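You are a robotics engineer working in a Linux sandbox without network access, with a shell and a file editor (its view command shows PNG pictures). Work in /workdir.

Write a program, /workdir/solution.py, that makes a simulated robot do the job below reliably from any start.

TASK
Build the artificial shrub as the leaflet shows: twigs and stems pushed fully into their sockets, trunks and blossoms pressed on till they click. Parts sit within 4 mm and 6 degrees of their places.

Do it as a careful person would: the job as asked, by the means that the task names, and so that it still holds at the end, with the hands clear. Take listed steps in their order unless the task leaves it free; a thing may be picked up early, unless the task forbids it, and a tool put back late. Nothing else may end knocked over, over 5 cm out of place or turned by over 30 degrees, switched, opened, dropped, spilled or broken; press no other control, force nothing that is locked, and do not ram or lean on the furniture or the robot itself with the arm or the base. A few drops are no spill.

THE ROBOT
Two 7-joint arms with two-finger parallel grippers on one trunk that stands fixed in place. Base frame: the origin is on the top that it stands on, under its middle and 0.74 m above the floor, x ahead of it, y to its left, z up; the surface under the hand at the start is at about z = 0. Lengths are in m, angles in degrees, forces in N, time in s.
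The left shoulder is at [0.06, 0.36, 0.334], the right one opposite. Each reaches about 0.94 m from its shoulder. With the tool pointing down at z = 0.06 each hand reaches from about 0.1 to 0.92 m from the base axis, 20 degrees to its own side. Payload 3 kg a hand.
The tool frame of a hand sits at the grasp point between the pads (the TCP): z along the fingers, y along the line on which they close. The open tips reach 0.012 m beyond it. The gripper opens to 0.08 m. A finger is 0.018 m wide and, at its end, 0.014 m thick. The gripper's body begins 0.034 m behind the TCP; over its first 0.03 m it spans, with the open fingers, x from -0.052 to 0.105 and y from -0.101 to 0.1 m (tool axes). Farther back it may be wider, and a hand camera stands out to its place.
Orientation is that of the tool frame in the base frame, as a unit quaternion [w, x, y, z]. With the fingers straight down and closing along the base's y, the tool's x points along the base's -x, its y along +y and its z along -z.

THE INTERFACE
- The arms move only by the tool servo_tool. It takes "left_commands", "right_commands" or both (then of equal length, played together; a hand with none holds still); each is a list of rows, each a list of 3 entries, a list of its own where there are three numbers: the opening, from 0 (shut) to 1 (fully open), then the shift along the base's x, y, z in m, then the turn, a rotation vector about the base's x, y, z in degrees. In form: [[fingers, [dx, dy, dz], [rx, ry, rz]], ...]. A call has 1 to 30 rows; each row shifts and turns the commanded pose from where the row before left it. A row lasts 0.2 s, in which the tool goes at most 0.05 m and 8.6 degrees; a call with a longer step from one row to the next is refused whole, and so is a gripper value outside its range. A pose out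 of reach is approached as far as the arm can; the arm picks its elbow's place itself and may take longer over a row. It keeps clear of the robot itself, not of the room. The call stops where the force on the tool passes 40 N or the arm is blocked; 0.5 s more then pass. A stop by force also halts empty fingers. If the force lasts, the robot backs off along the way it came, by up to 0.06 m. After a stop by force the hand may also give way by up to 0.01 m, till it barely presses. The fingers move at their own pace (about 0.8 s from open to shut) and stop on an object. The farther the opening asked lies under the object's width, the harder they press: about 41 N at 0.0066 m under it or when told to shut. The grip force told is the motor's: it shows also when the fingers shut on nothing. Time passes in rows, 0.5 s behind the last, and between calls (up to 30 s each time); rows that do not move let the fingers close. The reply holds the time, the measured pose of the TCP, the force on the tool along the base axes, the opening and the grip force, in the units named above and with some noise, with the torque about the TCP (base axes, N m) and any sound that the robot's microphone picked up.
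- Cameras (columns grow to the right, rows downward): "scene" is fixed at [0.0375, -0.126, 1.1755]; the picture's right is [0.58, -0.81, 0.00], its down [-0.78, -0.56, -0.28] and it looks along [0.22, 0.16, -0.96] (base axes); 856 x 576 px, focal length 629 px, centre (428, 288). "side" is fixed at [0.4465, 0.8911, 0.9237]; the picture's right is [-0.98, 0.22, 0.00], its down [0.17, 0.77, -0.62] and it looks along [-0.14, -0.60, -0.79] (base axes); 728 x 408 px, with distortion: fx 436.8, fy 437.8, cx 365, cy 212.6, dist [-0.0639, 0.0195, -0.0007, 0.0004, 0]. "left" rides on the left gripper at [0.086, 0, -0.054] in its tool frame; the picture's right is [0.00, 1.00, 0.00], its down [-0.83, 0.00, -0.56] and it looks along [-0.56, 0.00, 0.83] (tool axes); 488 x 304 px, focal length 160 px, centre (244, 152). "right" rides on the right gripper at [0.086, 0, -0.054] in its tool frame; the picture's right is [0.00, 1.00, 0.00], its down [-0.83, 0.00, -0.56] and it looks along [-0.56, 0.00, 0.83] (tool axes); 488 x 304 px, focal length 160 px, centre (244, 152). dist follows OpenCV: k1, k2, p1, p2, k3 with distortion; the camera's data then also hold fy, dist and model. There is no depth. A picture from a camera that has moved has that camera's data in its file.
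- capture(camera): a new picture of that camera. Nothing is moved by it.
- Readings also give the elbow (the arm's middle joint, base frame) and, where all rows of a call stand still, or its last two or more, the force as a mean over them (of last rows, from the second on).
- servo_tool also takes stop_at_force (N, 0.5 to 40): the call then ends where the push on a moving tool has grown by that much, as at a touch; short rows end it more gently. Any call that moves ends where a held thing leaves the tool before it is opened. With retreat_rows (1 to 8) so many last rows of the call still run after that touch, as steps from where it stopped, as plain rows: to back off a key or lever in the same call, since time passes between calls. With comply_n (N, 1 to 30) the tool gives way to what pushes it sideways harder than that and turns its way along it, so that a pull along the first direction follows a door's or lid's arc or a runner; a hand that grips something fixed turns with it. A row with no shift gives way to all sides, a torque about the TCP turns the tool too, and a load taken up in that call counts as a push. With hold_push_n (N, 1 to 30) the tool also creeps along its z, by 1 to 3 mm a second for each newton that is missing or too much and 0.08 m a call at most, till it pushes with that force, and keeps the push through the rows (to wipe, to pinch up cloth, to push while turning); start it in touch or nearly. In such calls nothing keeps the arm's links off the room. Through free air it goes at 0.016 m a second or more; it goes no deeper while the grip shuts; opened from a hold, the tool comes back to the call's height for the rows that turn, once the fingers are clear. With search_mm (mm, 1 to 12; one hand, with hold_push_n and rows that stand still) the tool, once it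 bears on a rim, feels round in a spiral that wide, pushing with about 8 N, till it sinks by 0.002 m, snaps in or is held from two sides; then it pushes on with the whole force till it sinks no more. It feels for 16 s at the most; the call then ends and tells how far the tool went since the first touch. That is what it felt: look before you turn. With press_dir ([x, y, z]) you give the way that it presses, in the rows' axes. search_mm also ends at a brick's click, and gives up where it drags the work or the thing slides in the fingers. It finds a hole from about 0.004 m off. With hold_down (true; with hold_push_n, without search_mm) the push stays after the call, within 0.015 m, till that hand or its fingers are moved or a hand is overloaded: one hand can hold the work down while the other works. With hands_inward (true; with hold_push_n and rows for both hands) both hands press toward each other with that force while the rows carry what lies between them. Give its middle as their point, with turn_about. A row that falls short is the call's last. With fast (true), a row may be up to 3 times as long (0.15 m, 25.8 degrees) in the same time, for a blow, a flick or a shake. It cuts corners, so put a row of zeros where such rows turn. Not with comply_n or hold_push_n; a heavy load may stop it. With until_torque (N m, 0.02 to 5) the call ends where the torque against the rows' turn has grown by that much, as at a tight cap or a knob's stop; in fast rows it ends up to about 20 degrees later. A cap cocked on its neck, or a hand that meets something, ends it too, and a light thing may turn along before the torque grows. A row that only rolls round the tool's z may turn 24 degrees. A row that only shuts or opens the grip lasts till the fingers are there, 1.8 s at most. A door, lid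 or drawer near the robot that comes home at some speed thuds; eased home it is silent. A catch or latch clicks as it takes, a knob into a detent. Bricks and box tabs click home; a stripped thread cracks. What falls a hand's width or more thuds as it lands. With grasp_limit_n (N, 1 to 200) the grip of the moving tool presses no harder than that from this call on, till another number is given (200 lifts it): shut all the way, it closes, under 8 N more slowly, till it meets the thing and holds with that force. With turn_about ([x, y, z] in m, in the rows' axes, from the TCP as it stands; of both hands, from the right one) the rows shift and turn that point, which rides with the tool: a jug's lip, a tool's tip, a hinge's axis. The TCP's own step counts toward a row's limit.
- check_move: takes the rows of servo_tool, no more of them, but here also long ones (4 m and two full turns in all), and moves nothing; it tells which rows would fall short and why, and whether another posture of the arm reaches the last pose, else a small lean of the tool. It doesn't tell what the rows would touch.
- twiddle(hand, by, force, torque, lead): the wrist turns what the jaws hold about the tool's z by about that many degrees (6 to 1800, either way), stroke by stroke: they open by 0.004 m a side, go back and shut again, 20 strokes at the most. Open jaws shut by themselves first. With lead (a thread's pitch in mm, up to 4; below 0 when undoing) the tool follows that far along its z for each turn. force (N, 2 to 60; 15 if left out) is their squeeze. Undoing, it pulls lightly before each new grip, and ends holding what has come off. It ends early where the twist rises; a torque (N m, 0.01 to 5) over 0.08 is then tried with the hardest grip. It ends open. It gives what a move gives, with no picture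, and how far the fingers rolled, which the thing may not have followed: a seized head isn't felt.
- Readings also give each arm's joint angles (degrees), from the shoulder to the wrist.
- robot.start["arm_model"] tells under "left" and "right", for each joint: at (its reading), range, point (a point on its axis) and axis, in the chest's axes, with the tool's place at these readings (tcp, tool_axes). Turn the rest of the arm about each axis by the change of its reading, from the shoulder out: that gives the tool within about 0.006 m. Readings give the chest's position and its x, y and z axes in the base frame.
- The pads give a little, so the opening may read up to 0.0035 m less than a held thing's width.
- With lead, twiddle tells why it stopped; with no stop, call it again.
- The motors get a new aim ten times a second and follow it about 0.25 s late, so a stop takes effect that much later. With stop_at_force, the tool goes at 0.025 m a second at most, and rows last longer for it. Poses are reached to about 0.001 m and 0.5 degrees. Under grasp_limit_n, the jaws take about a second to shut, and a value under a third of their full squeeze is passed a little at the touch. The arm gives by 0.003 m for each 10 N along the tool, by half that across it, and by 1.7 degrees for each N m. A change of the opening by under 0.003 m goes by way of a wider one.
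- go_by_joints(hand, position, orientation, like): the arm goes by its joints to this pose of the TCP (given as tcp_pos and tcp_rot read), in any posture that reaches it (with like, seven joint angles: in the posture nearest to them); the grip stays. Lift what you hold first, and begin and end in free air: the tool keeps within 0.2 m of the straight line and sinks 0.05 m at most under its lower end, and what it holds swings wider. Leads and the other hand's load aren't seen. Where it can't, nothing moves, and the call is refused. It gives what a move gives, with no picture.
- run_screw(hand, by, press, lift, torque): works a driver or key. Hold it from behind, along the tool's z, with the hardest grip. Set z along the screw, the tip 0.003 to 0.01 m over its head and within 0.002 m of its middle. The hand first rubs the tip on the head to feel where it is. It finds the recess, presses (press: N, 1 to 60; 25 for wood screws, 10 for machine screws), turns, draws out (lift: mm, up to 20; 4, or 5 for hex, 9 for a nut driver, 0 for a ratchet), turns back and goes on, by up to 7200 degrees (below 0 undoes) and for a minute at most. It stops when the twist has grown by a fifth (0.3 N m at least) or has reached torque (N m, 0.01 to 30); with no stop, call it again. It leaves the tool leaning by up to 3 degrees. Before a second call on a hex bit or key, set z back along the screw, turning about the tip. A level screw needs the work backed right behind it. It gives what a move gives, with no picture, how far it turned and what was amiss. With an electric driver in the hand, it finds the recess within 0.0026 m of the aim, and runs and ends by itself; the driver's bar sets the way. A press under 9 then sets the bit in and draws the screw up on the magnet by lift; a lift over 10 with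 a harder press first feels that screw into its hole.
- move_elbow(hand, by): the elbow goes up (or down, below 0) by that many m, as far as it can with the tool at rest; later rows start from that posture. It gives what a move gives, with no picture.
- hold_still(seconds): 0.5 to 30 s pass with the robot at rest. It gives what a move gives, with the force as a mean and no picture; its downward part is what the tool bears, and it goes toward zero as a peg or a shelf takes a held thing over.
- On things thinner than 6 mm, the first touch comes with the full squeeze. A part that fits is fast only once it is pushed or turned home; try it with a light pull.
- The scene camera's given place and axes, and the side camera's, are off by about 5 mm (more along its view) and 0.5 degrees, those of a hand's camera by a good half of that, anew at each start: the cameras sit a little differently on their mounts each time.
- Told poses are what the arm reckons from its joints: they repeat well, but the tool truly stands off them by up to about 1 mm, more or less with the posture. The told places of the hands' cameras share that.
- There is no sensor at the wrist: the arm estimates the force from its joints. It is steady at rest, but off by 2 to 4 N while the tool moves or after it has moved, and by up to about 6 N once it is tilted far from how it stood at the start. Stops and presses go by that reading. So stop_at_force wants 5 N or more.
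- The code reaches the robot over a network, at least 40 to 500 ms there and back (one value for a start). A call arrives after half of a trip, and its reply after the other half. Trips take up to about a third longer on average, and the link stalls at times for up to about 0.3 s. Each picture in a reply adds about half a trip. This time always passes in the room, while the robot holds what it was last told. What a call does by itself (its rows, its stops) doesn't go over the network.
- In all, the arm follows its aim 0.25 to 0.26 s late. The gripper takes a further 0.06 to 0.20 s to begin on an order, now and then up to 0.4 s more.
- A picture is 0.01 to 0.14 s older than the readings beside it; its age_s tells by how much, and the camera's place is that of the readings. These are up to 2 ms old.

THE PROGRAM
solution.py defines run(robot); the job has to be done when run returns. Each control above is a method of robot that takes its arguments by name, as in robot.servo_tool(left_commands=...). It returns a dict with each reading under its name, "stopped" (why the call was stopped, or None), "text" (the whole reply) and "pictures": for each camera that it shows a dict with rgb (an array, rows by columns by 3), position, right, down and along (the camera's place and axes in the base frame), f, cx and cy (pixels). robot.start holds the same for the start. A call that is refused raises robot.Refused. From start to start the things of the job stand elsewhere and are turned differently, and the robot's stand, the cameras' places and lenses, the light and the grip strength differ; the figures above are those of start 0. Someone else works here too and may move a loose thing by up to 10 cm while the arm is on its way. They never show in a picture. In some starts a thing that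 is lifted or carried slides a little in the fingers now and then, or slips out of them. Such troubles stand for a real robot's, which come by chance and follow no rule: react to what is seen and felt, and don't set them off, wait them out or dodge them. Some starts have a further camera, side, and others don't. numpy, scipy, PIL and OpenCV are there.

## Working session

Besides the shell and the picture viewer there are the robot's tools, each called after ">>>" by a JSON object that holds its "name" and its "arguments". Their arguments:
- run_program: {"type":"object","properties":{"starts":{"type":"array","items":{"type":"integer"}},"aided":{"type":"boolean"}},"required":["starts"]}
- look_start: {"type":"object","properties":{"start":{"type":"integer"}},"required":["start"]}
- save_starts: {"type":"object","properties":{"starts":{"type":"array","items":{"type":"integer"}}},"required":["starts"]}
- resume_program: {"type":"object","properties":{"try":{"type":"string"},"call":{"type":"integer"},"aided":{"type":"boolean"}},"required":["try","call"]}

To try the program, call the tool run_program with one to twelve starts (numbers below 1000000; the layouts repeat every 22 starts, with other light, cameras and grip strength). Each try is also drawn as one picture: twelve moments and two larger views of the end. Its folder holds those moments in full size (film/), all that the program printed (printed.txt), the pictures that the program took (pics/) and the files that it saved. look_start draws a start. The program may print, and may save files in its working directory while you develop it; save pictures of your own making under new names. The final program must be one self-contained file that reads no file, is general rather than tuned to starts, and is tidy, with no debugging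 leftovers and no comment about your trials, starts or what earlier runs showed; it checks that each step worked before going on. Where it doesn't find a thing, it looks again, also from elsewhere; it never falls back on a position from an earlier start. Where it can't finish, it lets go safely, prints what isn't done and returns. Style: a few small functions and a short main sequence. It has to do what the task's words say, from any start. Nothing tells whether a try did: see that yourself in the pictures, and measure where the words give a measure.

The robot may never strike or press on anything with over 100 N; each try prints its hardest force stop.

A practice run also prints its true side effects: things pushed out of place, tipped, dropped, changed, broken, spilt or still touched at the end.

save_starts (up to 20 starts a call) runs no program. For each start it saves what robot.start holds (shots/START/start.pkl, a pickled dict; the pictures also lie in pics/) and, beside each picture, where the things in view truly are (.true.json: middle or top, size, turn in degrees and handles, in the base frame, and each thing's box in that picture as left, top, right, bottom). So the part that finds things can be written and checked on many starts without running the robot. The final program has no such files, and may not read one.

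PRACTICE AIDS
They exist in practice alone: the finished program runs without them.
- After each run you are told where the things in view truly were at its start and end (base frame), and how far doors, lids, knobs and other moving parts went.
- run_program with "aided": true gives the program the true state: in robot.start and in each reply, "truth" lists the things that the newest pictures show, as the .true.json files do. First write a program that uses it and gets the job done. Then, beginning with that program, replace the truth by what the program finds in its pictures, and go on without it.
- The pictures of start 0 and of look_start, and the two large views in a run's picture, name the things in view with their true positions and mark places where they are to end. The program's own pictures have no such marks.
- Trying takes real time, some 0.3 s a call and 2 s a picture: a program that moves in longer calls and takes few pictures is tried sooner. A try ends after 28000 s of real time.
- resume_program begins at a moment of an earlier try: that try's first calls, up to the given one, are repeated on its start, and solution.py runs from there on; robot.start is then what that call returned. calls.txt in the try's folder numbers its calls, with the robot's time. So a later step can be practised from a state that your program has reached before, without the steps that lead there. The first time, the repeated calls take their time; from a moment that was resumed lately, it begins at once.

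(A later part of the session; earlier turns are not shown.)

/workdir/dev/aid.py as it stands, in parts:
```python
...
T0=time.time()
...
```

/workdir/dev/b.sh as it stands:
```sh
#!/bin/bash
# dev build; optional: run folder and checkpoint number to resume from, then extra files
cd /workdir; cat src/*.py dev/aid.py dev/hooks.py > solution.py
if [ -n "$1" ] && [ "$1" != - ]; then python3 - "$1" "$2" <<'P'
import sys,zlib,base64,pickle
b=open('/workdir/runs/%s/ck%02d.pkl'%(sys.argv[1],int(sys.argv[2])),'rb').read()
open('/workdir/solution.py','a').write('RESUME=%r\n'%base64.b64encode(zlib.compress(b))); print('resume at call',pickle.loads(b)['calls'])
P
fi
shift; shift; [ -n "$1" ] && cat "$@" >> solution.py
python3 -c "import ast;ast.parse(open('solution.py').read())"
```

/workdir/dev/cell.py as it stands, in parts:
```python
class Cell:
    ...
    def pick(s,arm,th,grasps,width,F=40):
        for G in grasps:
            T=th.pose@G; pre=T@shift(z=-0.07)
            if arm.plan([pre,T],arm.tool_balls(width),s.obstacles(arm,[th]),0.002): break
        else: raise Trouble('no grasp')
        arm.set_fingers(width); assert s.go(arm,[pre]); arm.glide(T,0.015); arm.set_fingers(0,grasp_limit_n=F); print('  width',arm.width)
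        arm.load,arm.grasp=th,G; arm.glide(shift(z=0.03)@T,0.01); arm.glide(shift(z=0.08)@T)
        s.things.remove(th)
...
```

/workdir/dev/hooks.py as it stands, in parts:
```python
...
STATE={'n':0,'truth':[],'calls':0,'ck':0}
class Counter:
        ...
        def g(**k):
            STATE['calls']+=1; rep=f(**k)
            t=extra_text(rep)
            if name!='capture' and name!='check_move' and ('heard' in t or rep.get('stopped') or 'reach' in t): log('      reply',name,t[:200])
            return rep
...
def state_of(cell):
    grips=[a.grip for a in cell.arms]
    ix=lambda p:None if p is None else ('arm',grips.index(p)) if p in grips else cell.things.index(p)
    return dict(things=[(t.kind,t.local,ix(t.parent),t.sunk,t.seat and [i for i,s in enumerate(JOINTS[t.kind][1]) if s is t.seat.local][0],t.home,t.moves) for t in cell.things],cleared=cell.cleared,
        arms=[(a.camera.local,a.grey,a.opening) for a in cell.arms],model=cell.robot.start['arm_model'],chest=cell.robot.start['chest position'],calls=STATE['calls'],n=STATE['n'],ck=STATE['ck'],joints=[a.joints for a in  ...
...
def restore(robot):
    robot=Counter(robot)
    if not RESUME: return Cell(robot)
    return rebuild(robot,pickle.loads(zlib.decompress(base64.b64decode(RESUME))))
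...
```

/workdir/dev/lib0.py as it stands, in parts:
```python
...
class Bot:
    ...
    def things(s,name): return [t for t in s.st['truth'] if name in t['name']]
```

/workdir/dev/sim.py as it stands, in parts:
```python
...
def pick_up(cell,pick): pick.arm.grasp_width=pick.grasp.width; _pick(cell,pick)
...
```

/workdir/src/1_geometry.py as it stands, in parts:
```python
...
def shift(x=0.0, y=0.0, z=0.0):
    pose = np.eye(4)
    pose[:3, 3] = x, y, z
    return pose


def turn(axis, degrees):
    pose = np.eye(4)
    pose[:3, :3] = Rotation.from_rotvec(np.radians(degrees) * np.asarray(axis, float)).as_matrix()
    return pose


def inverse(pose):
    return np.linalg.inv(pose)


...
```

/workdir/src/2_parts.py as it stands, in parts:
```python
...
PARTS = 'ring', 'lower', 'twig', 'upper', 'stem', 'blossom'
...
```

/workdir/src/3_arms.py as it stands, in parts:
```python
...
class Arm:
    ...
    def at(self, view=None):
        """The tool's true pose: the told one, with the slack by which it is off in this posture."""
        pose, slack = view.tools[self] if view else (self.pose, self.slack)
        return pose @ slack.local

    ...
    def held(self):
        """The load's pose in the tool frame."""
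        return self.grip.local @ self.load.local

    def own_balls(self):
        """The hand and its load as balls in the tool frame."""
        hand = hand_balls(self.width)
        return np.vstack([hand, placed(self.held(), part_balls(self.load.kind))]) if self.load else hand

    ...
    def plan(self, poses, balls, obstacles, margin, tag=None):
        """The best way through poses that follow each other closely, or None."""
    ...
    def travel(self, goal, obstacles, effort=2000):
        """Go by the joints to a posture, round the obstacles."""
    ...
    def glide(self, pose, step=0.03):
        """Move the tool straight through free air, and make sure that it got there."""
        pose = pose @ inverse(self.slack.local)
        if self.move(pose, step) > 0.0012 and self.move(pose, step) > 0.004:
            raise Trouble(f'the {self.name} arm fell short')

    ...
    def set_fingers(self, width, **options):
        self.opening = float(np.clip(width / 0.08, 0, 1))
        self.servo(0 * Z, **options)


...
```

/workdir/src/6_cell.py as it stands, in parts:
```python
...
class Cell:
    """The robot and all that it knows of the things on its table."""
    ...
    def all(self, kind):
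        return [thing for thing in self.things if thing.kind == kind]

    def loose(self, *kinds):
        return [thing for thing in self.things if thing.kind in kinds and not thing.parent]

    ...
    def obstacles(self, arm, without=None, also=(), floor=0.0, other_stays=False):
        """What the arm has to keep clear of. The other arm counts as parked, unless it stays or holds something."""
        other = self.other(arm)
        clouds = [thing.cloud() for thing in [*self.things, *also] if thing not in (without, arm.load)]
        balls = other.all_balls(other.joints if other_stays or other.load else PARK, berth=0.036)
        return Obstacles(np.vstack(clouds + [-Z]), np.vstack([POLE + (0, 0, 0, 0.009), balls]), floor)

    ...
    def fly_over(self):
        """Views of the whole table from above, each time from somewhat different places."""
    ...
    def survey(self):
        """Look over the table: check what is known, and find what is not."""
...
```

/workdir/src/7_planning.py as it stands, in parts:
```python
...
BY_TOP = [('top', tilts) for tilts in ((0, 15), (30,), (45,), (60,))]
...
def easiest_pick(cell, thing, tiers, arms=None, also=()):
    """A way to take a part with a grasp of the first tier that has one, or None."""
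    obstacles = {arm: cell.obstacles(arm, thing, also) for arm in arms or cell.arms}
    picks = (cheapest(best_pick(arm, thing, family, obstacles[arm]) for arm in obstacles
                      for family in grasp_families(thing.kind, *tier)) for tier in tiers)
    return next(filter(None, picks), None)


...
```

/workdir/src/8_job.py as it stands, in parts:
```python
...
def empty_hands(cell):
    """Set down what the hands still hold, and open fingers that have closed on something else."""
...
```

```bash
cd /workdir; cat tmp/simA.txt tmp/simB.txt | cut -c1-230; echo; grep -v "settle" runs/032_start0/printed.txt | head -60 | cut -c1-200
```

```text
1 ok 40s hops 122 path 54 riR-15 loR15 twR0 >aside twL-15 twR15 twL0 twL-30 upR15 (r117) (r248) stL-15 (r82) stR0 stL-15 blR15 (r79) (r134) blL0 blL15
2 ok 48s hops 122 path 55 riR-15 loR15 twR0 >aside stL15 >aside twR-15 twL15 twR0 twR15 upL-15 (r74) stR-15 stR0 stR-45 blR-15 blL0 (r201) blR-15
3 ok 55s hops 135 path 61 riR-15 loR15 stL0 >aside upL0 >aside blL0 >aside twR-15 twR15 twL-15 (r83) twR0 upL0 stL0 stR15 stL15 (r127) blR15 (r70) blL0 (r115) blR-15
4 ok 45s hops 105 path 46 riR-15 loR15 twR0 >aside twR0 >aside twR-15 twR15 twL-15 (r139) twR0 upR15 stL0 stR-15 stL15 (r152) blL0 (r122) blR0 blR-30
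5 ok 51s hops 118 path 52 riL0 loR15 upR0 >aside twL-15 twL15 twR15 twL-15 upL0 stR15 stL0 stL0 blR-15 blL-15 blL15
6 ok 81s hops 122 path 56 riR-15 loR-15 blL0 >aside blL0 >aside blL15 >aside twL30 twR15 twR-15 twR0 upR-15 stL15 stR-15 stR15 blL-15 blR0 blL0
8 ok 85s hops 108 path 55 riR-15 loL-45 twR0 >aside stR0 >aside blR0 >aside twL-15 twR15 twL15 twL15 upR0 (r71) (r84) stL-15 stL0 stL0 blL-15 blL0 blL30
9 ok 55s hops 122 path 63 riL0 loR15 (r135) (r240) twR0 >aside twR0 >aside blL0 >aside (r162) twR-15 twR15 twL-15 (r82) twL0 upR-15 stL-15 stL15 stR-45 blR-15 blR0 blR-15
10 ok 58s hops 121 path 50 riL15 loR0 blL0 >aside twL-15 twL15 twR15 twR15 upR15 (r146) stR0 stL0 stL30 blR-15 blL0 (r81) blR0 (r586) (r270)
12 ok 51s hops 131 path 57 riR-15 loR15 twL0 >aside blL0 >aside twR-15 twR15 twL-15 twL-45 upR0 stL0 stL-15 (r69) stL30 (r152) (r217) blL0 (r77) blR0 blL0 (r139)
13 ok 57s hops 152 path 69 riL-30 (r429) loL-30 twR0 >aside twR0 >aside stL0 >aside upR0 >aside twL-15 (r69) twL15 twR-15 (r108) twL0 (r93) upR0 stR15 stL0 stL-15 blR-15 blL15 blL15
14 ok 53s hops 112 path 47 riR0 loR30 twR0 >aside blR0 >aside twL-15 twL-15 twR-15 twL45 upR-15 (r71) stR-15 stL0 stL15 blL-15 (r68) blL-15 blR-15
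15 ok 40s hops 99 path 48 riR-15 loL0 twL0 >aside stL0 >aside blL-15 (r67) >aside blL15 >aside (r69) twR-15 twL15 twR0 twR0 upR15 stR15 stR0 stR-30 blR15 blR15 (r90) blR-30
16 ok 46s hops 107 path 52 riL0 loR0 blL0 >aside twR15 twR-15 twL-15 twR0 upR0 stR-15 stL0 stR-30 blL0 blL30 (r79) blR-45
17 ok 43s hops 111 path 55 riL-15 loR0 blR-15 >aside twR15 twL-15 twL0 twL0 upL-15 stL-15 stR0 (r76) stL0 blL-15 (r69) blL-15 blL30 (r295) (r406)
18 ok 41s hops 121 path 52 riL-15 loR15 twR0 >aside upR0 >aside twL-15 twL15 twR15 twL-15 upR0 stR15 stL0 stR15 (r237) blL15 blL-30 blL-45 (r71)
19 ok 46s hops 125 path 56 riL15 loR15 (r215) twR0 >aside twL-15 twL-15 twR15 twL-60 upL0 stR0 stL0 stL0 blR0 blL0 blR-30 (r306) (r140)
21 ok 49s hops 110 path 49 riL0 loR-15 blL-15 >aside twL-15 twL15 twR15 twR45 upR-15 stL-15 stL15 stR-15 blR15 (r170) (r216) blL0 blL15
20 ok 64s hops 123 path 59 riR-15 loR-90f loL0 >aside loL0 stL15 >aside blL15 >aside (r69) twL-15 (r74) twR-15 twR0 twL15 (r63) upR-15 stR-15 stR15 stR-15 blR-15 blL0 blR-15
7 ok 101s hops 117 path 54 riR0 loL120f loR0 >aside loR0 twR0 >aside twR15 twL-15 twL-15 twR15 (r62) (r82) upL-30 stL-15 stL0 stL0 blL-15 blR0 (r147) (r123) blL30

  33 calibrated 0.62 [ 84.1   1.  -53.2] [ 87.9  -0.9 -58.6]
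 103 calibrated 0.79 [ 82.4   0.9 -52.9] [ 88.4  -0.1 -58.8]
 103 slot 90.45201799605589
 103 CHECKPOINT 1 call 60
 103 things 18 missing []
 104 PICK ring [ 0.166 -0.014  0.   ] right tilt 0 h 18 cost 0.7 [ 0. -0.  1.]
 115        loose ring err [0.6 0.6 0.1] tilt 0/0 | 
 116        loose ring err [ 0.6  0.5 -0. ] tilt 0/0 | 
 117   width 0.0554 F [ 0.8 -0.9  0.1]
 120   in hand [-0.  -0.4 -1.4 -1.4  1.3 -2.1]
 120        held ring err [0.5 0.3 1.1] tilt 2/0 | 
 124   in hand [-0.4 -0.3  0.1 -0.  -1.  -0.1]
 124        held ring err [ 0.9  0.6 -0.9] tilt 1/0 | 
 124   measured 0.62 [ 0.3 -0.1 43.3] tilt 0.9 grip [-0.1 -0.1 -0.   0.2 -1.  -0.2]
 124        measured ring err [ 1.   0.3 -0.9] tilt 1/0 | planter err [ 0.9  0.1 -0. ] tilt 0/0
 125   measured 0.62 [ 0.1 -0.4 25.7] tilt 0.1 grip [-0.1 -0.2 -0.   0.  -1.  -0.3]
 125        measured ring err [ 0.2  1.1 -0.5] tilt 0/1 | planter err [ 0.8  0.1 -0. ] tilt 0/0
 127   measured 0.62 [ 0.2 -0.6 17.9] tilt 0.1 grip [-0.1 -0.2  0.  -0.1 -1.  -0.3]
 127        measured ring err [ 0.4  0.2 -0.3] tilt 0/1 | planter err [ 0.8 -0.  -0. ] tilt 0/0
 128     push to 12.8 F 0.2 lag 0.3
 129     push to 10.4 F -0.5 lag -0.1
 129     push to 8.5 F -0.5 lag -0.0
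 130     push to 3.0 F -0.4 lag -0.0
 131     push to 1.9 F 0.1 lag 0.4
 131     push to 0.2 F -0.4 lag 0.2
 132     push to -0.9 F 0.7 lag 0.6
 132     push to -1.2 F 4.6 lag 1.8
 132   ended at -1.2 F 5.3 False
 134   seated 0.34 [-0.2 -0.3 -0.4  3.3  2.5  1. ]
 134        seated ring err [0.  0.8 0.4] tilt 4/0 | 
 134 CHECKPOINT 2 call 94
 135 PICK twig [0.276 0.628 0.   ] left tilt -15 h 133 cost 0.0 None
 140        loose twig err [ 0.2 -0.1  0.2] tilt 0/0 | 
 141        loose twig err [ 0.  -0.2  0.4] tilt 0/0 | 
 142   width 0.0238 F [-0.1 -1.4  1.5]
 144   in hand [ 0.6 -0.2 -0.4 -0.  -0.4  0. ]
 144        held twig err [ 0.1 -0.3  1.2] tilt 0/0 | 
 144 ASIDE twig [[-0.0, 0.0, 1.0], [0.56, 0.19, 0.0]] 12
 152        loose twig err [-0.7 -0.3  0.1] tilt 0/0 | 
 152 CHECKPOINT 3 call 114
Setback: no lower can be got at.
 183   seat ring 0.60 [-0.7 -0.2  0.3  0.1 -0.9  1.3]
 205 calibrated 0.79 [ 82.3   0.9 -53. ] [ 88.3   0.1 -58.7]
 205 slot 90.00554109181596
 205 CHECKPOINT 4 call 173
 206 PICK lower [0.18  0.462 0.   ] left tilt -90 h 103 cost 2.7 None
 212        loose lower err [0.9 0.3 0. ] tilt 0/0 | 
 213        loose lower err [ 9.9 22.3 10. ] tilt 0/43 | 
 214   width 0.0 F [-0.5 -2.7  1.2]
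Setback: the fingers did not close on the lower as they should.
 250   seat ring 0.54 [-0.7 -0.2 -0.   3.3 -2.2  2.4]
 278 calibrated 0.79 [ 82.7   1.1 -52.8] [ 88.6  -0.2 -58.5]
 278 slot 90.28135163895156
 278 CHECKPOINT 5 call 245
Setback: no lower can be got at.
 310   seat ring 0.53 [-0.7 -0.3  0.8  1.1 -0.2  0.7]
 331 calibrated 0.78 [ 82.3   0.9 -53.2] [ 88.6  -0.  -58.4]
 331 slot 90.58443545223723
 331 CHECKPOINT 6 call 304
Setback: no lower can be got at.
```

```bash
cd /workdir && for s in 7 20 6; do echo == $s; grep -E "PICK|ASIDE|Setback|slot|ended at|width|refused|off |miss|pop|thud" runs/032_start$s/printed.txt | cut -c1-130 | awk '{printf "%s |", $0} /ended|ASIDE|slot|Setback/{print ""}' | sed 's/  */ /g' | cut -c1-330; done; grep -n "settle planter" runs/032_start6/printed.txt | tail -4
```

```text
== 7
 112 slot -89.92811824988786 |
 112 things 18 missing [] | 113 PICK ring [ 0.444 -0.118 0. ] right tilt 0 h 18 cost 0.5 [ 0. -0. 1.] | 125 width 0.055 F [-0.7 1.3 1.7] | 129 refused [-79.6 -31.4 119. 141.9 54.2 34.1 32.4] [-72. 25. 69. 147. 1. 37. 38.] | 131 refused [-70.8 23.3 67.8 147.2 3.5 37.4 36.6] [-72. -12. 120. 128. 21. 37. 32.] | 144 ended at 0.2 F 4
 146 PICK lower [0.162 0.501 0.053] left tilt 120 h 23 cost 0.8 None | 155 width 0.0218 F [-2.1 0.9 0. ] | 163 PICK lower [ 0.42 -0. 0.421] right tilt 0 h 95 cost -0.2 None | 172 width 0.0207 F [-2.6 0.9 -1.7] | 179 ASIDE lower [[0.0, 0.0, 1.0], [0.56, 0.23, 0.0]] 12 |
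 188 PICK lower [0.56 0.231 0. ] right tilt 0 h 95 cost -0.6 [-0. -0. 1.] | 191 width 0.0207 F [0.4 0.6 3.4] | 207 ended at -0.2 F 4.1 True |
 210 PICK twig [0.459 0.091 0. ] right tilt 0 h 133 cost -0.4 None | 216 width 0.0234 F [-1.8 1.3 0.8] | 218 ASIDE twig [[0.0, -0.0, 1.0], [0.56, 0.23, 0.0]] 12 |
 230 PICK twig [ 0.537 0.579 -0. ] left tilt -15 h 133 cost 0.2 [-0. 0.9 0.5] | 241 width 0.0234 F [-1.4 0.5 1. ] | 258 ended at -0.6 F 7.6 False |
 264 PICK twig [0.56 0.23 0. ] right tilt 15 h 133 cost 0.1 [-0.8 -0. 0.6] | 275 width 0.0234 F [-2.1 1.5 0.7] | 291 ended at -0.3 F 8.0 False |
 295 PICK twig [0.357 0.457 0.01 ] left tilt -15 h 133 cost 0.1 [ 0. -0.9 0.5] | 304 width 0.0238 F [-1.3 -0.2 0.7] | 310 off left [ -54. -57. 73. 99. -29. 121. -115.] [-48. -32. 84. 96. -41. 134. -98.] | 323 ended at -1.2 F 5.6 False |
 325 PICK twig [0.118 0.139 0. ] right tilt 15 h 133 cost 0.6 [0.8 0. 0.6] | 337 width 0.0234 F [-1.4 3.4 1.5] | 354 ended at -0.7 F 7.2 False |
 356 PICK upper [0.444 0.203 0. ] left tilt 15 h 70 cost 0.7 [-0. 0. 1.] | 364 miss [-3.2 -0.6 -2.7] [-1.1 0.7 0.4] | 365 miss [1.3 0.3 0.6] [ 0.6 -0.1 0.1] | 366 width 0.0148 F [1.2 2. 3.5] | 367 miss [ 1.6 -0.3 3. ] [ 0.4 -0.2 -0.4] | 368 miss [ 0.2 0.4 -1.2] [ 0.4 -0.3 -0.4] | 385 ended at 1.0 F 3.1 True |
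 393 PICK stem [ 0.255 -0.12 0. ] left tilt -15 h 81 cost 0.1 [0. 0.7 0.7] | 399 width 0.0094 F [-0.9 -1.8 0.5] | 417 ended at 0.4 F 5.4 False |
 422 PICK stem [ 0.447 -0.021 0. ] left tilt 0 h 81 cost -0.5 [-0. -0.7 0.7] | 430 width 0.0097 F [-1. -0.7 0.1] | 446 ended at 0.2 F 4.9 False |
 450 PICK stem [ 0.391 -0.304 0. ] left tilt 0 h 81 cost -0.3 [0. 0. 1.] | 456 width 0.0094 F [-1.3 -1. -0.3] | 471 ended at 0.1 F 5.0 False |
 477 PICK blossom [0.16 0.036 0. ] left tilt -15 h 19 cost 0.4 [0. 0.8 0.6] | 484 width 0.0441 F [-2.5 0.4 1.7] | 503 ended at 0.7 F 1.9 True |
 509 PICK blossom [ 0.459 -0.214 -0. ] right tilt 0 h 19 cost -0.2 [ 0. -0. 1.] | 519 width 0.0441 F [-0.6 1.9 2.5] | 534 ended at -0.6 F 5.4 True |
 537 PICK blossom [ 0.16 -0.255 -0. ] left tilt 30 h 19 cost 0.4 [-0. -0.8 0.6] | 547 width 0.0445 F [-2.9 0. 2.2] | 562 ended at 0.3 F 0.9 True |
== 20
 112 slot -89.87805640331956 |
Setback: no lower is to be seen. |
 188 slot -89.93205523079511 |
Setback: no lower is to be seen. |
 257 slot -89.8548371489307 |
 257 things 18 missing [] | 257 PICK ring [ 0.141 -0.579 0. ] right tilt -15 h 18 cost 2.2 [ 0. -0. 1.] | 267 width 0.0552 F [0.4 0.4 1.2] | 284 ended at -0.7 F 6.9 False |
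 286 PICK lower [0.154 0.162 0.006] right tilt -90 h 25 cost 0.6 None | 294 width 0.0225 F [-0.3 1.2 -0.5] | 298 PICK lower [ 0.42 -0. 0.42] left tilt 0 h 95 cost -0.3 None | 306 width 0.0206 F [-0.7 0.9 -7.7] | 314 ASIDE lower [[0.0, -0.0, 1.0], [0.56, -0.028, 0.0]] 12 |
 322 PICK lower [ 0.56 -0.028 -0. ] left tilt 0 h 95 cost -0.8 [ 0. -0. 1.] | 326 width 0.0208 F [-0.5 -1.1 -0.9] | 342 ended at 0.5 F 5.9 True |
 349 PICK stem [ 0.107 -0.215 0. ] left tilt 15 h 81 cost 0.0 None | 355 width 0.0101 F [ 0.6 -0.3 -3.5] | 357 ASIDE stem [[-0.0, -0.0, 1.0], [0.56, -0.031, 0.0]] 12 |
 366 PICK blossom [ 0.206 -0.253 0. ] left tilt 15 h 19 cost 0.3 None | 373 width 0.0441 F [-0.1 -0.2 -2.7] | 376 ASIDE blossom [[0.0, 0.0, 1.0], [0.52, 0.289, 0.0]] 12 |
 393 PICK twig [0.407 0.035 0. ] right tilt -15 h 133 cost -0.2 [ 0. -0.9 0.5] | 403 width 0.0241 F [1.7 0.8 1.4] | 421 ended at -2.6 F 5.9 False |
 427 PICK twig [0.597 0.162 0. ] left tilt -15 h 133 cost 0.1 [-0.8 -0. 0.6] | 438 width 0.0229 F [-1.5 -1.8 -0.2] | 457 ended at 0.3 F 5.0 False |
 462 PICK twig [0.345 0.288 0. ] right tilt 0 h 133 cost -0.3 [-0. 0.9 0.5] | 473 width 0.0244 F [ 0.3 -0.2 1. ] | 486 ended at -1.3 F 5.0 False |
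 489 PICK twig [ 0.139 -0.093 0. ] left tilt 15 h 133 cost 0.1 [0.8 0. 0.6] | 500 width 0.0233 F [ 0.4 -0.5 -1.1] | 516 ended at 0.2 F 4.9 False |
 522 PICK upper [0.308 0.111 0. ] right tilt -15 h 70 cost -0.3 [-0. -0. 1.] | 533 width 0.0145 F [ 2.1 0.1 -1.2] | 548 ended at 1.0 F 3.0 True |
 554 PICK stem [ 0.56 -0.031 -0. ] right tilt -15 h 81 cost 0.1 [ 0. -0.7 0.7] | 560 width 0.0097 F [-0.5 2.5 -1.4] | 582 ended at 0.4 F 5.7 False |
 586 PICK stem [ 0.363 -0.474 0.002] right tilt 15 h 81 cost -0.2 [0. 0. 1.] | 591 width 0.0097 F [-0.2 0.6 -1.3] | 597 refused [ 48.4 44.3 -88.2 122.6 28.9 81.7 -37.4] [ 55. 2. -62. 132. 9. 82. -82.] | 613 ended at -0.1 F 9.4 False |
 617 PICK stem [ 0.336 -0.367 0. ] right tilt -15 h 81 cost 0.4 [0. 0.7 0.7] | 624 width 0.0097 F [-1.6 1.7 -0.2] | 640 ended at 0.3 F 5.4 False |
 646 PICK blossom [ 0.356 -0.603 -0. ] right tilt -15 h 19 cost 0.5 [-0. -0.8 0.6] | 654 width 0.0439 F [-2.8 1.1 1.6] | 672 ended at 0.5 F 3.0 True |
 676 PICK blossom [0.52 0.289 0. ] left tilt 0 h 19 cost 0.0 [0. 0.8 0.6] | 689 width 0.0439 F [-1.2 -0.1 -1.3] | 715 ended at 0.6 F 2.5 True |
 719 PICK blossom [ 0.281 -0.453 -0. ] right tilt -15 h 19 cost 1.1 [0. 0. 1.] | 733 width 0.0441 F [-2.9 -1. 1.1] | 762 ended at -0.1 F 4.3 True |
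== 6
 103 slot -89.96679491417606 |
 103 things 18 missing [] | 104 PICK ring [ 0.119 -0.599 0. ] right tilt -15 h 18 cost 2.0 [0. 0. 1.] | 116 width 0.0551 F [ 0.1 -0.9 -0.1] | 132 ended at -1.1 F 4.7 False |
Setback: the ring is not seen in its seat. |
 197 slot -89.7101705796865 |
 197 PICK lower [0.232 0.26 0. ] right tilt -15 h 95 cost 0.1 [0. 0. 1.] | 210 width 0.0206 F [-0.1 -0.4 -0.1] | 230 ended at 0.8 F 3.7 True |
 238 PICK blossom [ 0.438 -0.233 0. ] left tilt 0 h 19 cost 0.2 None | 251 width 0.044 F [1.2 0.3 0.4] | 255 ASIDE blossom [[-0.0, -0.0, 1.0], [0.56, -0.111, 0.0]] 12 |
 262 PICK blossom [ 0.218 -0.299 0. ] left tilt 15 h 19 cost 0.4 None | 268 width 0.044 F [0.7 0.6 0.9] | 270 ASIDE blossom [[-0.0, -0.0, 1.0], [0.36, 0.089, 0.0]] 12 |
 282 PICK blossom [ 0.165 -0.178 0. ] left tilt 0 h 19 cost 0.0 None | 288 width 0.0444 F [-0.4 0.2 0.2] | 290 ASIDE blossom [[-0.0, -0.0, 1.0], [0.56, 0.329, 0.0]] 12 |
 304 PICK twig [0.514 0.003 0.01 ] right tilt -15 h 133 cost -0.1 [ 0. -0.9 0.5] | 311 width 0.0235 F [ 0. -1.1 0.7] | 328 ended at -1.3 F 6.0 False |
 335 PICK twig [0.488 0.092 0.01 ] left tilt 15 h 133 cost 0.2 [-0.8 -0. 0.6] | 345 width 0.0235 F [1.1 0.2 1.5] | 363 ended at -0.4 F 7.6 False |
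 369 PICK twig [0.463 0.181 0.01 ] right tilt 0 h 133 cost -0.4 [-0. 0.9 0.5] | 378 width 0.0231 F [-0.2 -0.4 0.7] | 390 ended at 0.5 F 6.0 False |
 394 PICK twig [0.381 0.308 0. ] right tilt 0 h 133 cost -0.6 [ 0.8 -0. 0.6] | 399 width 0.0235 F [-1. 0.1 1.3] | 412 ended at 0.5 F 6.0 False |
 417 PICK upper [0.167 0.057 0. ] right tilt -15 h 70 cost -0.4 [-0. 0. 1.] | 425 width 0.015 F [-0.4 0.3 -0.3] | 443 ended at 1.2 F 4.9 True |
 448 PICK stem [ 0.43 -0.346 0. ] right tilt -15 h 81 cost 0.1 [ 0. -0.7 0.7] | 454 width 0.0095 F [-1.1 -0.2 -0.6] | 470 ended at 0.4 F 5.6 False |
 473 PICK stem [ 0.232 -0.471 0.003] right tilt 15 h 81 cost -0.0 [0. 0. 1.] | 479 width 0.0095 F [-0.7 -1.5 -3.5] | 498 ended at 1.4 F 8.7 False |
 500 PICK stem [ 0.413 -0.495 0.003] right tilt 15 h 81 cost 0.3 [-0. 0.7 0.7] | 508 width 0.0094 F [ 1.2 -1.9 -2.6] | 530 ended at 0.7 F 7.0 False |
 535 PICK blossom [ 0.36 0.089 -0. ] right tilt -15 h 19 cost 0.4 [ 0. -0.8 0.6] | 541 width 0.0444 F [-0.5 -1.6 0.4] | 558 ended at 0.3 F 2.2 True |
 562 PICK blossom [0.56 0.329 0. ] left tilt 0 h 19 cost 0.0 [0. 0.8 0.6] | 571 width 0.044 F [-0.9 0.6 1.7] | 586 ended at -0.1 F -0.1 True |
 589 PICK blossom [ 0.56 -0.111 0. ] left tilt 0 h 19 cost -0.1 [-0. 0. 1.] | 596 width 0.044 F [-0.5 0.8 1.4] | 614 ended at -0.3 F 4.2 True |
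439: 577     settle planter [0.62]
470: 603     settle planter [0.5 0.5 0.5 0.5 0.5]
489: 648     settle planter [0.43 0.43 0.43 0.43 0.43]
490: 660     settle planter [0.   0.   0.   0.   0.   0.   0.   0.01 0.01]
```

```bash
cd /workdir && ls runs/032_start20/ | head -8; ls runs/032_start20/pics | head -8; cat runs/032_start20/pics/$(ls runs/032_start20/pics | grep json | sed -n 9p) | head -c 600; echo; head -5 runs/032_start20/calls.txt | cut -c1-300; sed -n 1,75p runs/032_start20/printed.txt | cut -c1-100 | awk '{printf "%s|", $0}' | sed 's/  */ /g'; echo; cat dev/aid.py | head -40; cat dev/show.py; grep -h "in hand" runs/032_start*/printed.txt | sed 's/.*\[//; s/\]//' | awk '{m=0; for(i=1;i<=3;i++) if($i*$i>m) m=$i*$i; r=0; for(i=4;i<=6;i++) if($i*$i>r) r=$i*$i; if(m>4||r>16) print}'
```

```text
calls.txt
ck01.pkl
ck02.pkl
ck03.pkl
ck04.pkl
ck05.pkl
ck06.pkl
ck07.pkl
000_left.json
000_left.png
000_right.json
000_right.png
000_scene.json
000_scene.png
000_side.json
000_side.png
{"position": [0.5314, 0.3266, 0.41], "right": [-0.9806, 0.0238, 0.1949], "down": [0.025, 0.9996, 0.0037], "along": [-0.1948, 0.0085, -0.9808], "f": 160.5, "cx": 244.0, "cy": 152.0, "age_s": 0.027}
1 0.8 s servo_tool
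2 1.6 s servo_tool
3 3.8 s go_by_joints
4 5.3 s go_by_joints
5 5.5 s capture
 44 calibrated 0.61 [ 85.9 7. -56.6] [ 91.2 -1.5 -54.6]| 55 settle stem [0.74 0.53]| 57 settle stem [0.78 0.62]| 58 settle blossom [0.81 0.61]| 59 settle blossom [0.8 0.6]| 60 settle blossom [0.85 0.62]| 61 settle twig [0.76 0.35 0.29]| 63 settle twig [0.63 0.32 0.3 ]| 65 settle twig [0.78 0.33 0.35]| 66 settle twig [0.74 0.38 0.29]| 67 settle stem [0.75 0.51]| 67 settle ring [0.79]| 78 settle upper [0.71]| 79 settle lower [0.23 0.2 0.23 0.22 0.22 0.25]| 80 settle lower [0.03 0.07]| 81 settle lower [0.03 0.04]| 81 settle lower [0.03 0.05]| 112 calibrated 0.74 [ 85.9 5.1 -57.7] [ 88.5 -1. -54.8]| 112 slot -89.87805640331956|Setback: no lower is to be seen.| 150 settle planter [0.61]| 150 settle stem [0.79]| 150 settle stem [0.8]| 150 settle blossom [0.8]| 151 settle blossom [0.78]| 151 settle blossom [0.83]| 151 settle twig [0.77]| 151 settle twig [0.69]| 151 settle twig [0.8]| 151 settle twig [0.77]| 151 settle stem [0.75]| 152 settle ring [0.74]| 152 settle twig block [0.83]| 152 settle upper [0.72]| 152 settle trunk block [0.67]| 152 settle stem block [0.87]| 157 settle lower [0.27 0.25 0.27 0.28 0.27 0.22]| 158 settle lower [0.03 0.01]| 158 settle lower [0.04 0.04]| 159 settle lower [0.03 0.03]| 160 settle lower [0.12 0.05 0.12 0.12 0.13 0.11]| 160 settle lower [0.04 0.02]| 188 calibrated 0.74 [ 86.4 5.7 -57.1] [ 88.9 -0.5 -54.9]| 188 slot -89.93205523079511|Setback: no lower is to be seen.| 225 settle planter [0.65]| 225 settle stem [0.84]| 225 settle stem [0.78]| 225 settle blossom [0.79]| 226 settle blossom [0.78]| 226 settle blossom [0.81]| 226 settle twig [0.74]| 226 settle twig [0.74]| 226 settle twig [0.72]| 226 settle twig [0.67]| 227 settle stem [0.75]| 227 settle ring [0.78]| 227 settle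 twig block [0.76]| 227 settle upper [0.66]| 227 settle trunk block [0.7]| 227 settle stem block [0.83]| 233 settle lower [0.58 0.21]| 257 calibrated 0.75 [ 86.6 5.3 -57.1] [ 88.6 -0.7 -54.6]| 257 slot -89.8548371489307| 257 CHECKPOINT 1 call 199| 257 things 18 missing []| 257 PICK ring [ 0.141 -0.579 0. ] right tilt -15 h 18 cost 2.2 [ 0. -0. 1.]| 265 settle ring [0.72]| 265 loose ring err [ 1.9 -0.9 0.1] tilt 0/0 | | 266 settle ring [0.65]| 266 loose ring err [ 1.8 -0.7 0.1] tilt 0/0 | | 267 width 0.0552 F [0.4 0.4 1.2]| 269 settle ring [0.71]| 269 in hand [ 0.5 -0.8 -0.8 -0.8 1.2 -0. ]| 269 held ring err [1.5 0.8 1.1] tilt 2/0 | |
# ---- development aids
import time, pickle
np.set_printoptions(precision=4,suppress=True,linewidth=200)
KIND={'green moss ring':'ring','leafy twig':'twig','flower stem':'stem','long lower trunk':'lower','short upper trunk':'upper','pink camellia blossom':'blossom','weighted white planter':'planter'}
HEIGHT={'ring':.016,'twig':.152,'stem':.089,'lower':.106,'upper':.08,'blossom':.029,'planter':.08}
def true_things(truth):
    out=[]
    for t in truth:
        if t['name'] in KIND:
            k=KIND[t['name']]; th=Thing(k,shift(*t['centre'])@turn(Z,t['yaw'])@shift(z=-HEIGHT[k]/2)); th.t=t; out.append(th)
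    return out
def true_extra(truth):
    pts=[]
    for t in truth:
        T=shift(t['centre'][0],t['centre'][1],0)@turn(Z,t['yaw'])
        if t['name']=='leaflet':
            g=np.mgrid[-.21:.211:.01,0:1.01:.03].reshape(2,-1).T
            pts.append(carry(T,np.c_[g[:,0],-.0965+.15*g[:,1],.265*g[:,1]]))
        if 'block' in t['name']:
            s=t['size']; g=np.mgrid[-s[0]/2:s[0]/2+.001:.005,-s[1]/2:s[1]/2+.001:.005].reshape(2,-1).T
            pts.append(carry(T,np.c_[g,np.full(len(g),s[2])]))
    return pts
def extra_text(rep):
    return ' | '.join(l for l in rep['text'].split('\n') if not l.startswith(('left_','right_','chest','clock','right joints','left joints')))[:300]
Thing.pose=property(lambda s:s.at())
T0=time.time()
def log(*a): print('%4.0f'%(time.time()-T0),*a,flush=True)
# python3 dev/show.py RUN out cols scale name1 name2 ...  (names: pics/NNN prefix numbers or v-files)
import sys,glob,cv2,numpy as np
exec(open('/workdir/dev/mont.py').read())
run,out,cols,s=sys.argv[1],sys.argv[2],int(sys.argv[3]),float(sys.argv[4]); ims=[]
for n in sys.argv[5:]:
    for f in sorted(glob.glob(f'/workdir/runs/{run}/{n}*.jpg') if n[0]=='v' else glob.glob(f'/workdir/runs/{run}/pics/{n}*.png')):
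        im=cv2.imread(f)
        if n[0]!='v': im=(255*(im/255.)**.6).astype(np.uint8)
        im=cv2.resize(im,None,fx=s,fy=s,interpolation=cv2.INTER_CUBIC); cv2.putText(im,f.split('/')[-1][:-4],(2,12),0,.45,(255,255,255),1); ims.append(im)
mont(ims,cols,out)
 2.9 -0.4 -2.8  0.  -3.2  1. 
```

```bash
cd /workdir && df -h . | tail -1; du -sh runs; export OMP_NUM_THREADS=1 OPENBLAS_NUM_THREADS=1; cat >> dev/hooks.py <<'E'
import builtins
def log(*a):
    with open('log.txt','a') as f: builtins.print('%4.0f'%(time.time()-T0),*a,file=f)
def print(*a): log(*a); builtins.print(*a)
def dump_views(cell,views,name):
    V=[dict(png=cv2.imencode('.png',v.image.astype(np.uint8))[1],arm=v.arm.name,f=v.focal,c=v.centre,balls=v.balls,tools={a.name:p for a,(p,s) in v.tools.items()},truth=v.truth) for v in views]
    pickle.dump((state_of(cell),V),open(name,'wb'))
_fly=Cell.fly_over
def _fly2(s):
    _fly(s); STATE['sv']=STATE.get('sv',0)+1; dump_views(s,s.views,'sv%02d.pkl'%STATE['sv']); log('SURVEY',STATE['sv'],len(s.views),'views')
Cell.fly_over=_fly2
E
cat > dev/drop0.py <<'E'
# dataset: drop one part of each kind, then survey
def run(robot):
    cell=restore(robot); cell.survey(); g=np.random.default_rng(int(1e4*abs(cell.arms[0].camera.local[1,3])*100))
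    for kind in PARTS+('twig','blossom'):
        try:
            ts=cell.loose(kind); pick=ts and easiest_pick(cell,ts[g.integers(len(ts))],BY_TOP[:3])
            if not pick: continue
            pick_up(cell,pick); arm=pick.arm; ob=cell.obstacles(arm)
            for _ in range(60):
                T=shift(g.uniform(.2,.5),cell.all('planter')[0].local[1,3]+g.uniform(-.4,.4),g.uniform(.12,.3))@turn(Z,g.uniform(0,360))@turn(Y,g.uniform(0,50))@inverse(arm.held())
                p=arm.plan([T],arm.own_balls(),ob,.03)
                if p: break
            arm.travel(p.posture,ob); t=arm.load; log('DROP',kind,t.at()[:3,3]); arm.set_fingers(.08); cell.things.remove(t); arm.load=None
            arm.glide(shift(z=.1)@arm.at())
        except Trouble as t: print(t); empty_hands(cell)
    for _ in range(2):
        cell.fly_over()
E
bash dev/b.sh - - dev/drop0.py
```

```text
/dev/vda        252G  2.6G   79G   4% /
1.1G	runs
```

>>> {"name": "run_program", "arguments": {"starts": [42,26,34,38], "aided": true}}

```text
start 42: the program ran to its end; ended at 391 s after 259 calls; force stops 1, the hardest at 63 N; side effects: none; picture: runs/033_start42/film.png
truly, at the start (base frame, m): green moss ring middle [0.141, -0.579, 0.008], turned -39.0 degrees; leafy twig middle [0.345, 0.287, 0.076], turned 62.0 degrees; leafy twig middle [0.597, 0.161, 0.076], turned -141.0 degrees; leafy twig middle [0.407, 0.034, 0.076], turned -9.0 degrees; leafy twig middle [0.14, -0.094, 0.076], turned -100.0 degrees; flower stem middle [0.336, -0.367, 0.045], turned -175.0 degrees; flower stem middle [0.108, -0.215, 0.045], turned 164.0 degrees; flower stem middle [0.391, -0.458, 0.032], turned 149.0 degrees; long lower trunk middle [0.111, 0.187, 0.022], turned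 -112.0 degrees; short upper trunk middle [0.308, 0.11, 0.04], turned 66.0 degrees; pink camellia blossom middle [0.206, -0.253, 0.015], turned -11.0 degrees; pink camellia blossom middle [0.281, -0.453, 0.015], turned -123.0 degrees; pink camellia blossom middle [0.356, -0.602, 0.015], turned 5.0 degrees; stem block middle [0.4, -0.385, 0.013], turned -73.0 degrees; leaflet middle [0.578, -0.363, 0.133], turned -90.0 degrees; twig block middle [0.37, 0.12, 0.013], turned -90.0 degrees
truly, at the end (base frame, m): green moss ring middle [0.365, 0.255, 0.034], turned 90.0 degrees; leafy twig middle [0.255, -0.043, 0.023], turned -92.0 degrees; leafy twig middle [0.406, -0.066, 0.028], turned 92.0 degrees; leafy twig middle [0.407, 0.034, 0.076], turned -9.0 degrees; leafy twig middle [0.14, -0.094, 0.076], turned -100.0 degrees; flower stem middle [0.353, -0.415, 0.017], turned -172.0 degrees; flower stem middle [0.108, -0.215, 0.045], turned 164.0 degrees; flower stem middle [0.388, -0.47, 0.031], turned 157.0 degrees; long lower trunk middle [0.111, 0.187, 0.022], turned -112.0 degrees; short upper trunk middle [0.437, 0.036, 0.009], turned 139.0 degrees; pink camellia blossom middle [0.206, -0.253, 0.015], turned -11.0 degrees; pink camellia blossom middle [0.279, -0.455, 0.015], turned -125.0 degrees; pink camellia blossom middle [0.314, -0.422, 0.018], turned -129.0 degrees; leaflet middle [0.59, -0.381, 0.133], turned -90.0 degrees; weighted white planter middle [0.32, -0.15, 0.04], turned -90.0 degrees; twig block middle [0.37, 0.12, 0.013], turned -90.0 degrees
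the right arm was stopped

start 26: the program ran to its end; ended at 386 s after 272 calls; force stops 0; side effects: fc bloom0 on the floor; picture: runs/033_start26/film.png
truly, at the start (base frame, m): green moss ring middle [0.271, -0.426, 0.008], turned -88.0 degrees; leafy twig middle [0.432, 0.435, 0.076], turned 174.0 degrees; leafy twig middle [0.169, 0.009, 0.076], turned 123.0 degrees; leafy twig middle [0.392, 0.241, 0.076], turned 163.0 degrees; leafy twig middle [0.485, -0.039, 0.076], turned -132.0 degrees; flower stem middle [0.242, -0.298, 0.045], turned 21.0 degrees; flower stem middle [0.451, -0.206, 0.045], turned -173.0 degrees; flower stem middle [0.376, -0.53, 0.045], turned 64.0 degrees; long lower trunk middle [0.098, 0.194, 0.053], turned -162.0 degrees; short upper trunk middle [0.269, 0.342, 0.04], turned -130.0 degrees; pink camellia blossom middle [0.162, -0.165, 0.015], turned -21.0 degrees; pink camellia blossom middle [0.188, -0.451, 0.015], turned 169.0 degrees; pink camellia blossom middle [0.454, -0.378, 0.015], turned -106.0 degrees; leaflet middle [0.618, -0.39, 0.133], turned -89.0 degrees; stem block middle [0.36, -0.29, 0.013], turned -90.0 degrees; leaflet middle [0.896, 0.3, 0.133], turned 90.0 degrees
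truly, at the end (base frame, m): green moss ring middle [0.286, -0.555, 0.008], turned 55.0 degrees; leafy twig middle [0.366, 0.098, 0.044], turned 98.0 degrees; leafy twig middle [0.178, 0.025, 0.023], turned 24.0 degrees; leafy twig middle [0.487, 0.265, 0.023], turned -96.0 degrees; leafy twig middle [0.415, -0.367, 0.029], turned -165.0 degrees; flower stem middle [0.242, -0.298, 0.045], turned 21.0 degrees; flower stem middle [0.451, -0.206, 0.045], turned -173.0 degrees; flower stem middle [0.433, 0.006, 0.017], turned -48.0 degrees; long lower trunk middle [0.249, -0.012, 0.033], turned -134.0 degrees; short upper trunk middle [0.288, 0.309, 0.02], turned -77.0 degrees; pink camellia blossom middle [-0.392, -0.421, -0.725], turned -173.0 degrees; pink camellia blossom middle [0.434, 0.228, 0.018], turned -99.0 degrees; pink camellia blossom middle [0.454, -0.38, 0.015], turned -104.0 degrees; leaflet middle [0.618, -0.39, 0.133], turned -89.0 degrees; stem block middle [0.36, -0.29, 0.013], turned -90.0 degrees; weighted white planter middle [0.32, -0.05, 0.04], turned -90.0 degrees
the upper is not in the fingers as it was

start 34: the program ran to its end; ended at 439 s after 249 calls; force stops 1, the hardest at 40 N; side effects: none; picture: runs/033_start34/film.png
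truly, at the start (base frame, m): green moss ring middle [0.325, -0.46, 0.008], turned 90.0 degrees; leafy twig middle [0.221, 0.408, 0.076], turned -25.0 degrees; leafy twig middle [0.435, 0.28, 0.076], turned 47.0 degrees; leafy twig middle [0.407, 0.113, 0.076], turned 97.0 degrees; leafy twig middle [0.49, -0.005, 0.076], turned -162.0 degrees; flower stem middle [0.123, -0.093, 0.045], turned -99.0 degrees; flower stem middle [0.227, -0.364, 0.045], turned -179.0 degrees; flower stem middle [0.398, -0.282, 0.045], turned 153.0 degrees; long lower trunk middle [0.094, 0.212, 0.053], turned -60.0 degrees; short upper trunk middle [0.186, 0.149, 0.04], turned 89.0 degrees; pink camellia blossom middle [0.249, -0.199, 0.015], turned 132.0 degrees; pink camellia blossom middle [0.068, -0.174, 0.015], turned 8.0 degrees; pink camellia blossom middle [0.167, -0.18, 0.015], turned 83.0 degrees; leaflet middle [0.592, -0.379, 0.133], turned -93.0 degrees; weighted white planter middle [0.32, -0.05, 0.04], turned -90.0 degrees; twig block middle [0.378, 0.245, 0.013], turned -98.0 degrees
truly, at the end (base frame, m): 
the twig is not where it was
the left arm was stopped

start 38: the program ran to its end; ended at 393 s after 246 calls; force stops 0; side effects: none; picture: runs/033_start38/film.png
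truly, at the start (base frame, m): green moss ring middle [0.198, -0.107, 0.008], turned 94.0 degrees; leafy twig middle [0.421, 0.425, 0.076], turned -49.0 degrees; leafy twig middle [0.367, 0.294, 0.086], turned -47.0 degrees; leafy twig middle [0.363, 0.202, 0.086], turned -47.0 degrees; leafy twig middle [0.36, 0.11, 0.086], turned -47.0 degrees; flower stem middle [0.197, -0.505, 0.045], turned -4.0 degrees; flower stem middle [0.367, -0.272, 0.055], turned -40.0 degrees; flower stem middle [0.304, -0.518, 0.045], turned -135.0 degrees; long lower trunk middle [0.152, 0.117, 0.053], turned 114.0 degrees; short upper trunk middle [0.463, 0.178, 0.04], turned -78.0 degrees; pink camellia blossom middle [0.27, -0.195, 0.015], turned -82.0 degrees; pink camellia blossom middle [0.177, -0.42, 0.015], turned -49.0 degrees; pink camellia blossom middle [0.076, -0.214, 0.015], turned -110.0 degrees; leaflet middle [0.563, -0.433, 0.133], turned -95.0 degrees; stem block middle [0.367, -0.272, 0.013], turned -85.0 degrees; twig block middle [0.365, 0.248, 0.013], turned -92.0 degrees
truly, at the end (base frame, m): green moss ring middle [0.151, -0.184, 0.008], turned 95.0 degrees; leafy twig middle [0.313, -0.205, 0.036], turned -107.0 degrees; leafy twig middle [0.202, 0.002, 0.023], turned 150.0 degrees; leafy twig middle [0.363, 0.202, 0.086], turned -47.0 degrees; leafy twig middle [0.36, 0.11, 0.086], turned -47.0 degrees; flower stem middle [0.197, -0.505, 0.045], turned -4.0 degrees; flower stem middle [0.365, -0.269, 0.055], turned -63.0 degrees; flower stem middle [0.259, -0.314, 0.017], turned -98.0 degrees; long lower trunk middle [0.265, -0.218, 0.022], turned 42.0 degrees; short upper trunk middle [0.532, -0.06, 0.04], turned -73.0 degrees; pink camellia blossom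 middle [0.271, -0.156, 0.015], turned -142.0 degrees; pink camellia blossom middle [0.177, -0.42, 0.015], turned -49.0 degrees; pink camellia blossom middle [0.076, -0.214, 0.015], turned -110.0 degrees; weighted white planter middle [0.32, -0.05, 0.04], turned -90.0 degrees; stem block middle [0.369, -0.272, 0.013], turned -85.0 degrees; leaflet middle [0.563, -0.433, 0.133], turned -95.0 degrees
the ring is not where it was
the right arm was stopped
the blossom is not where it was
```

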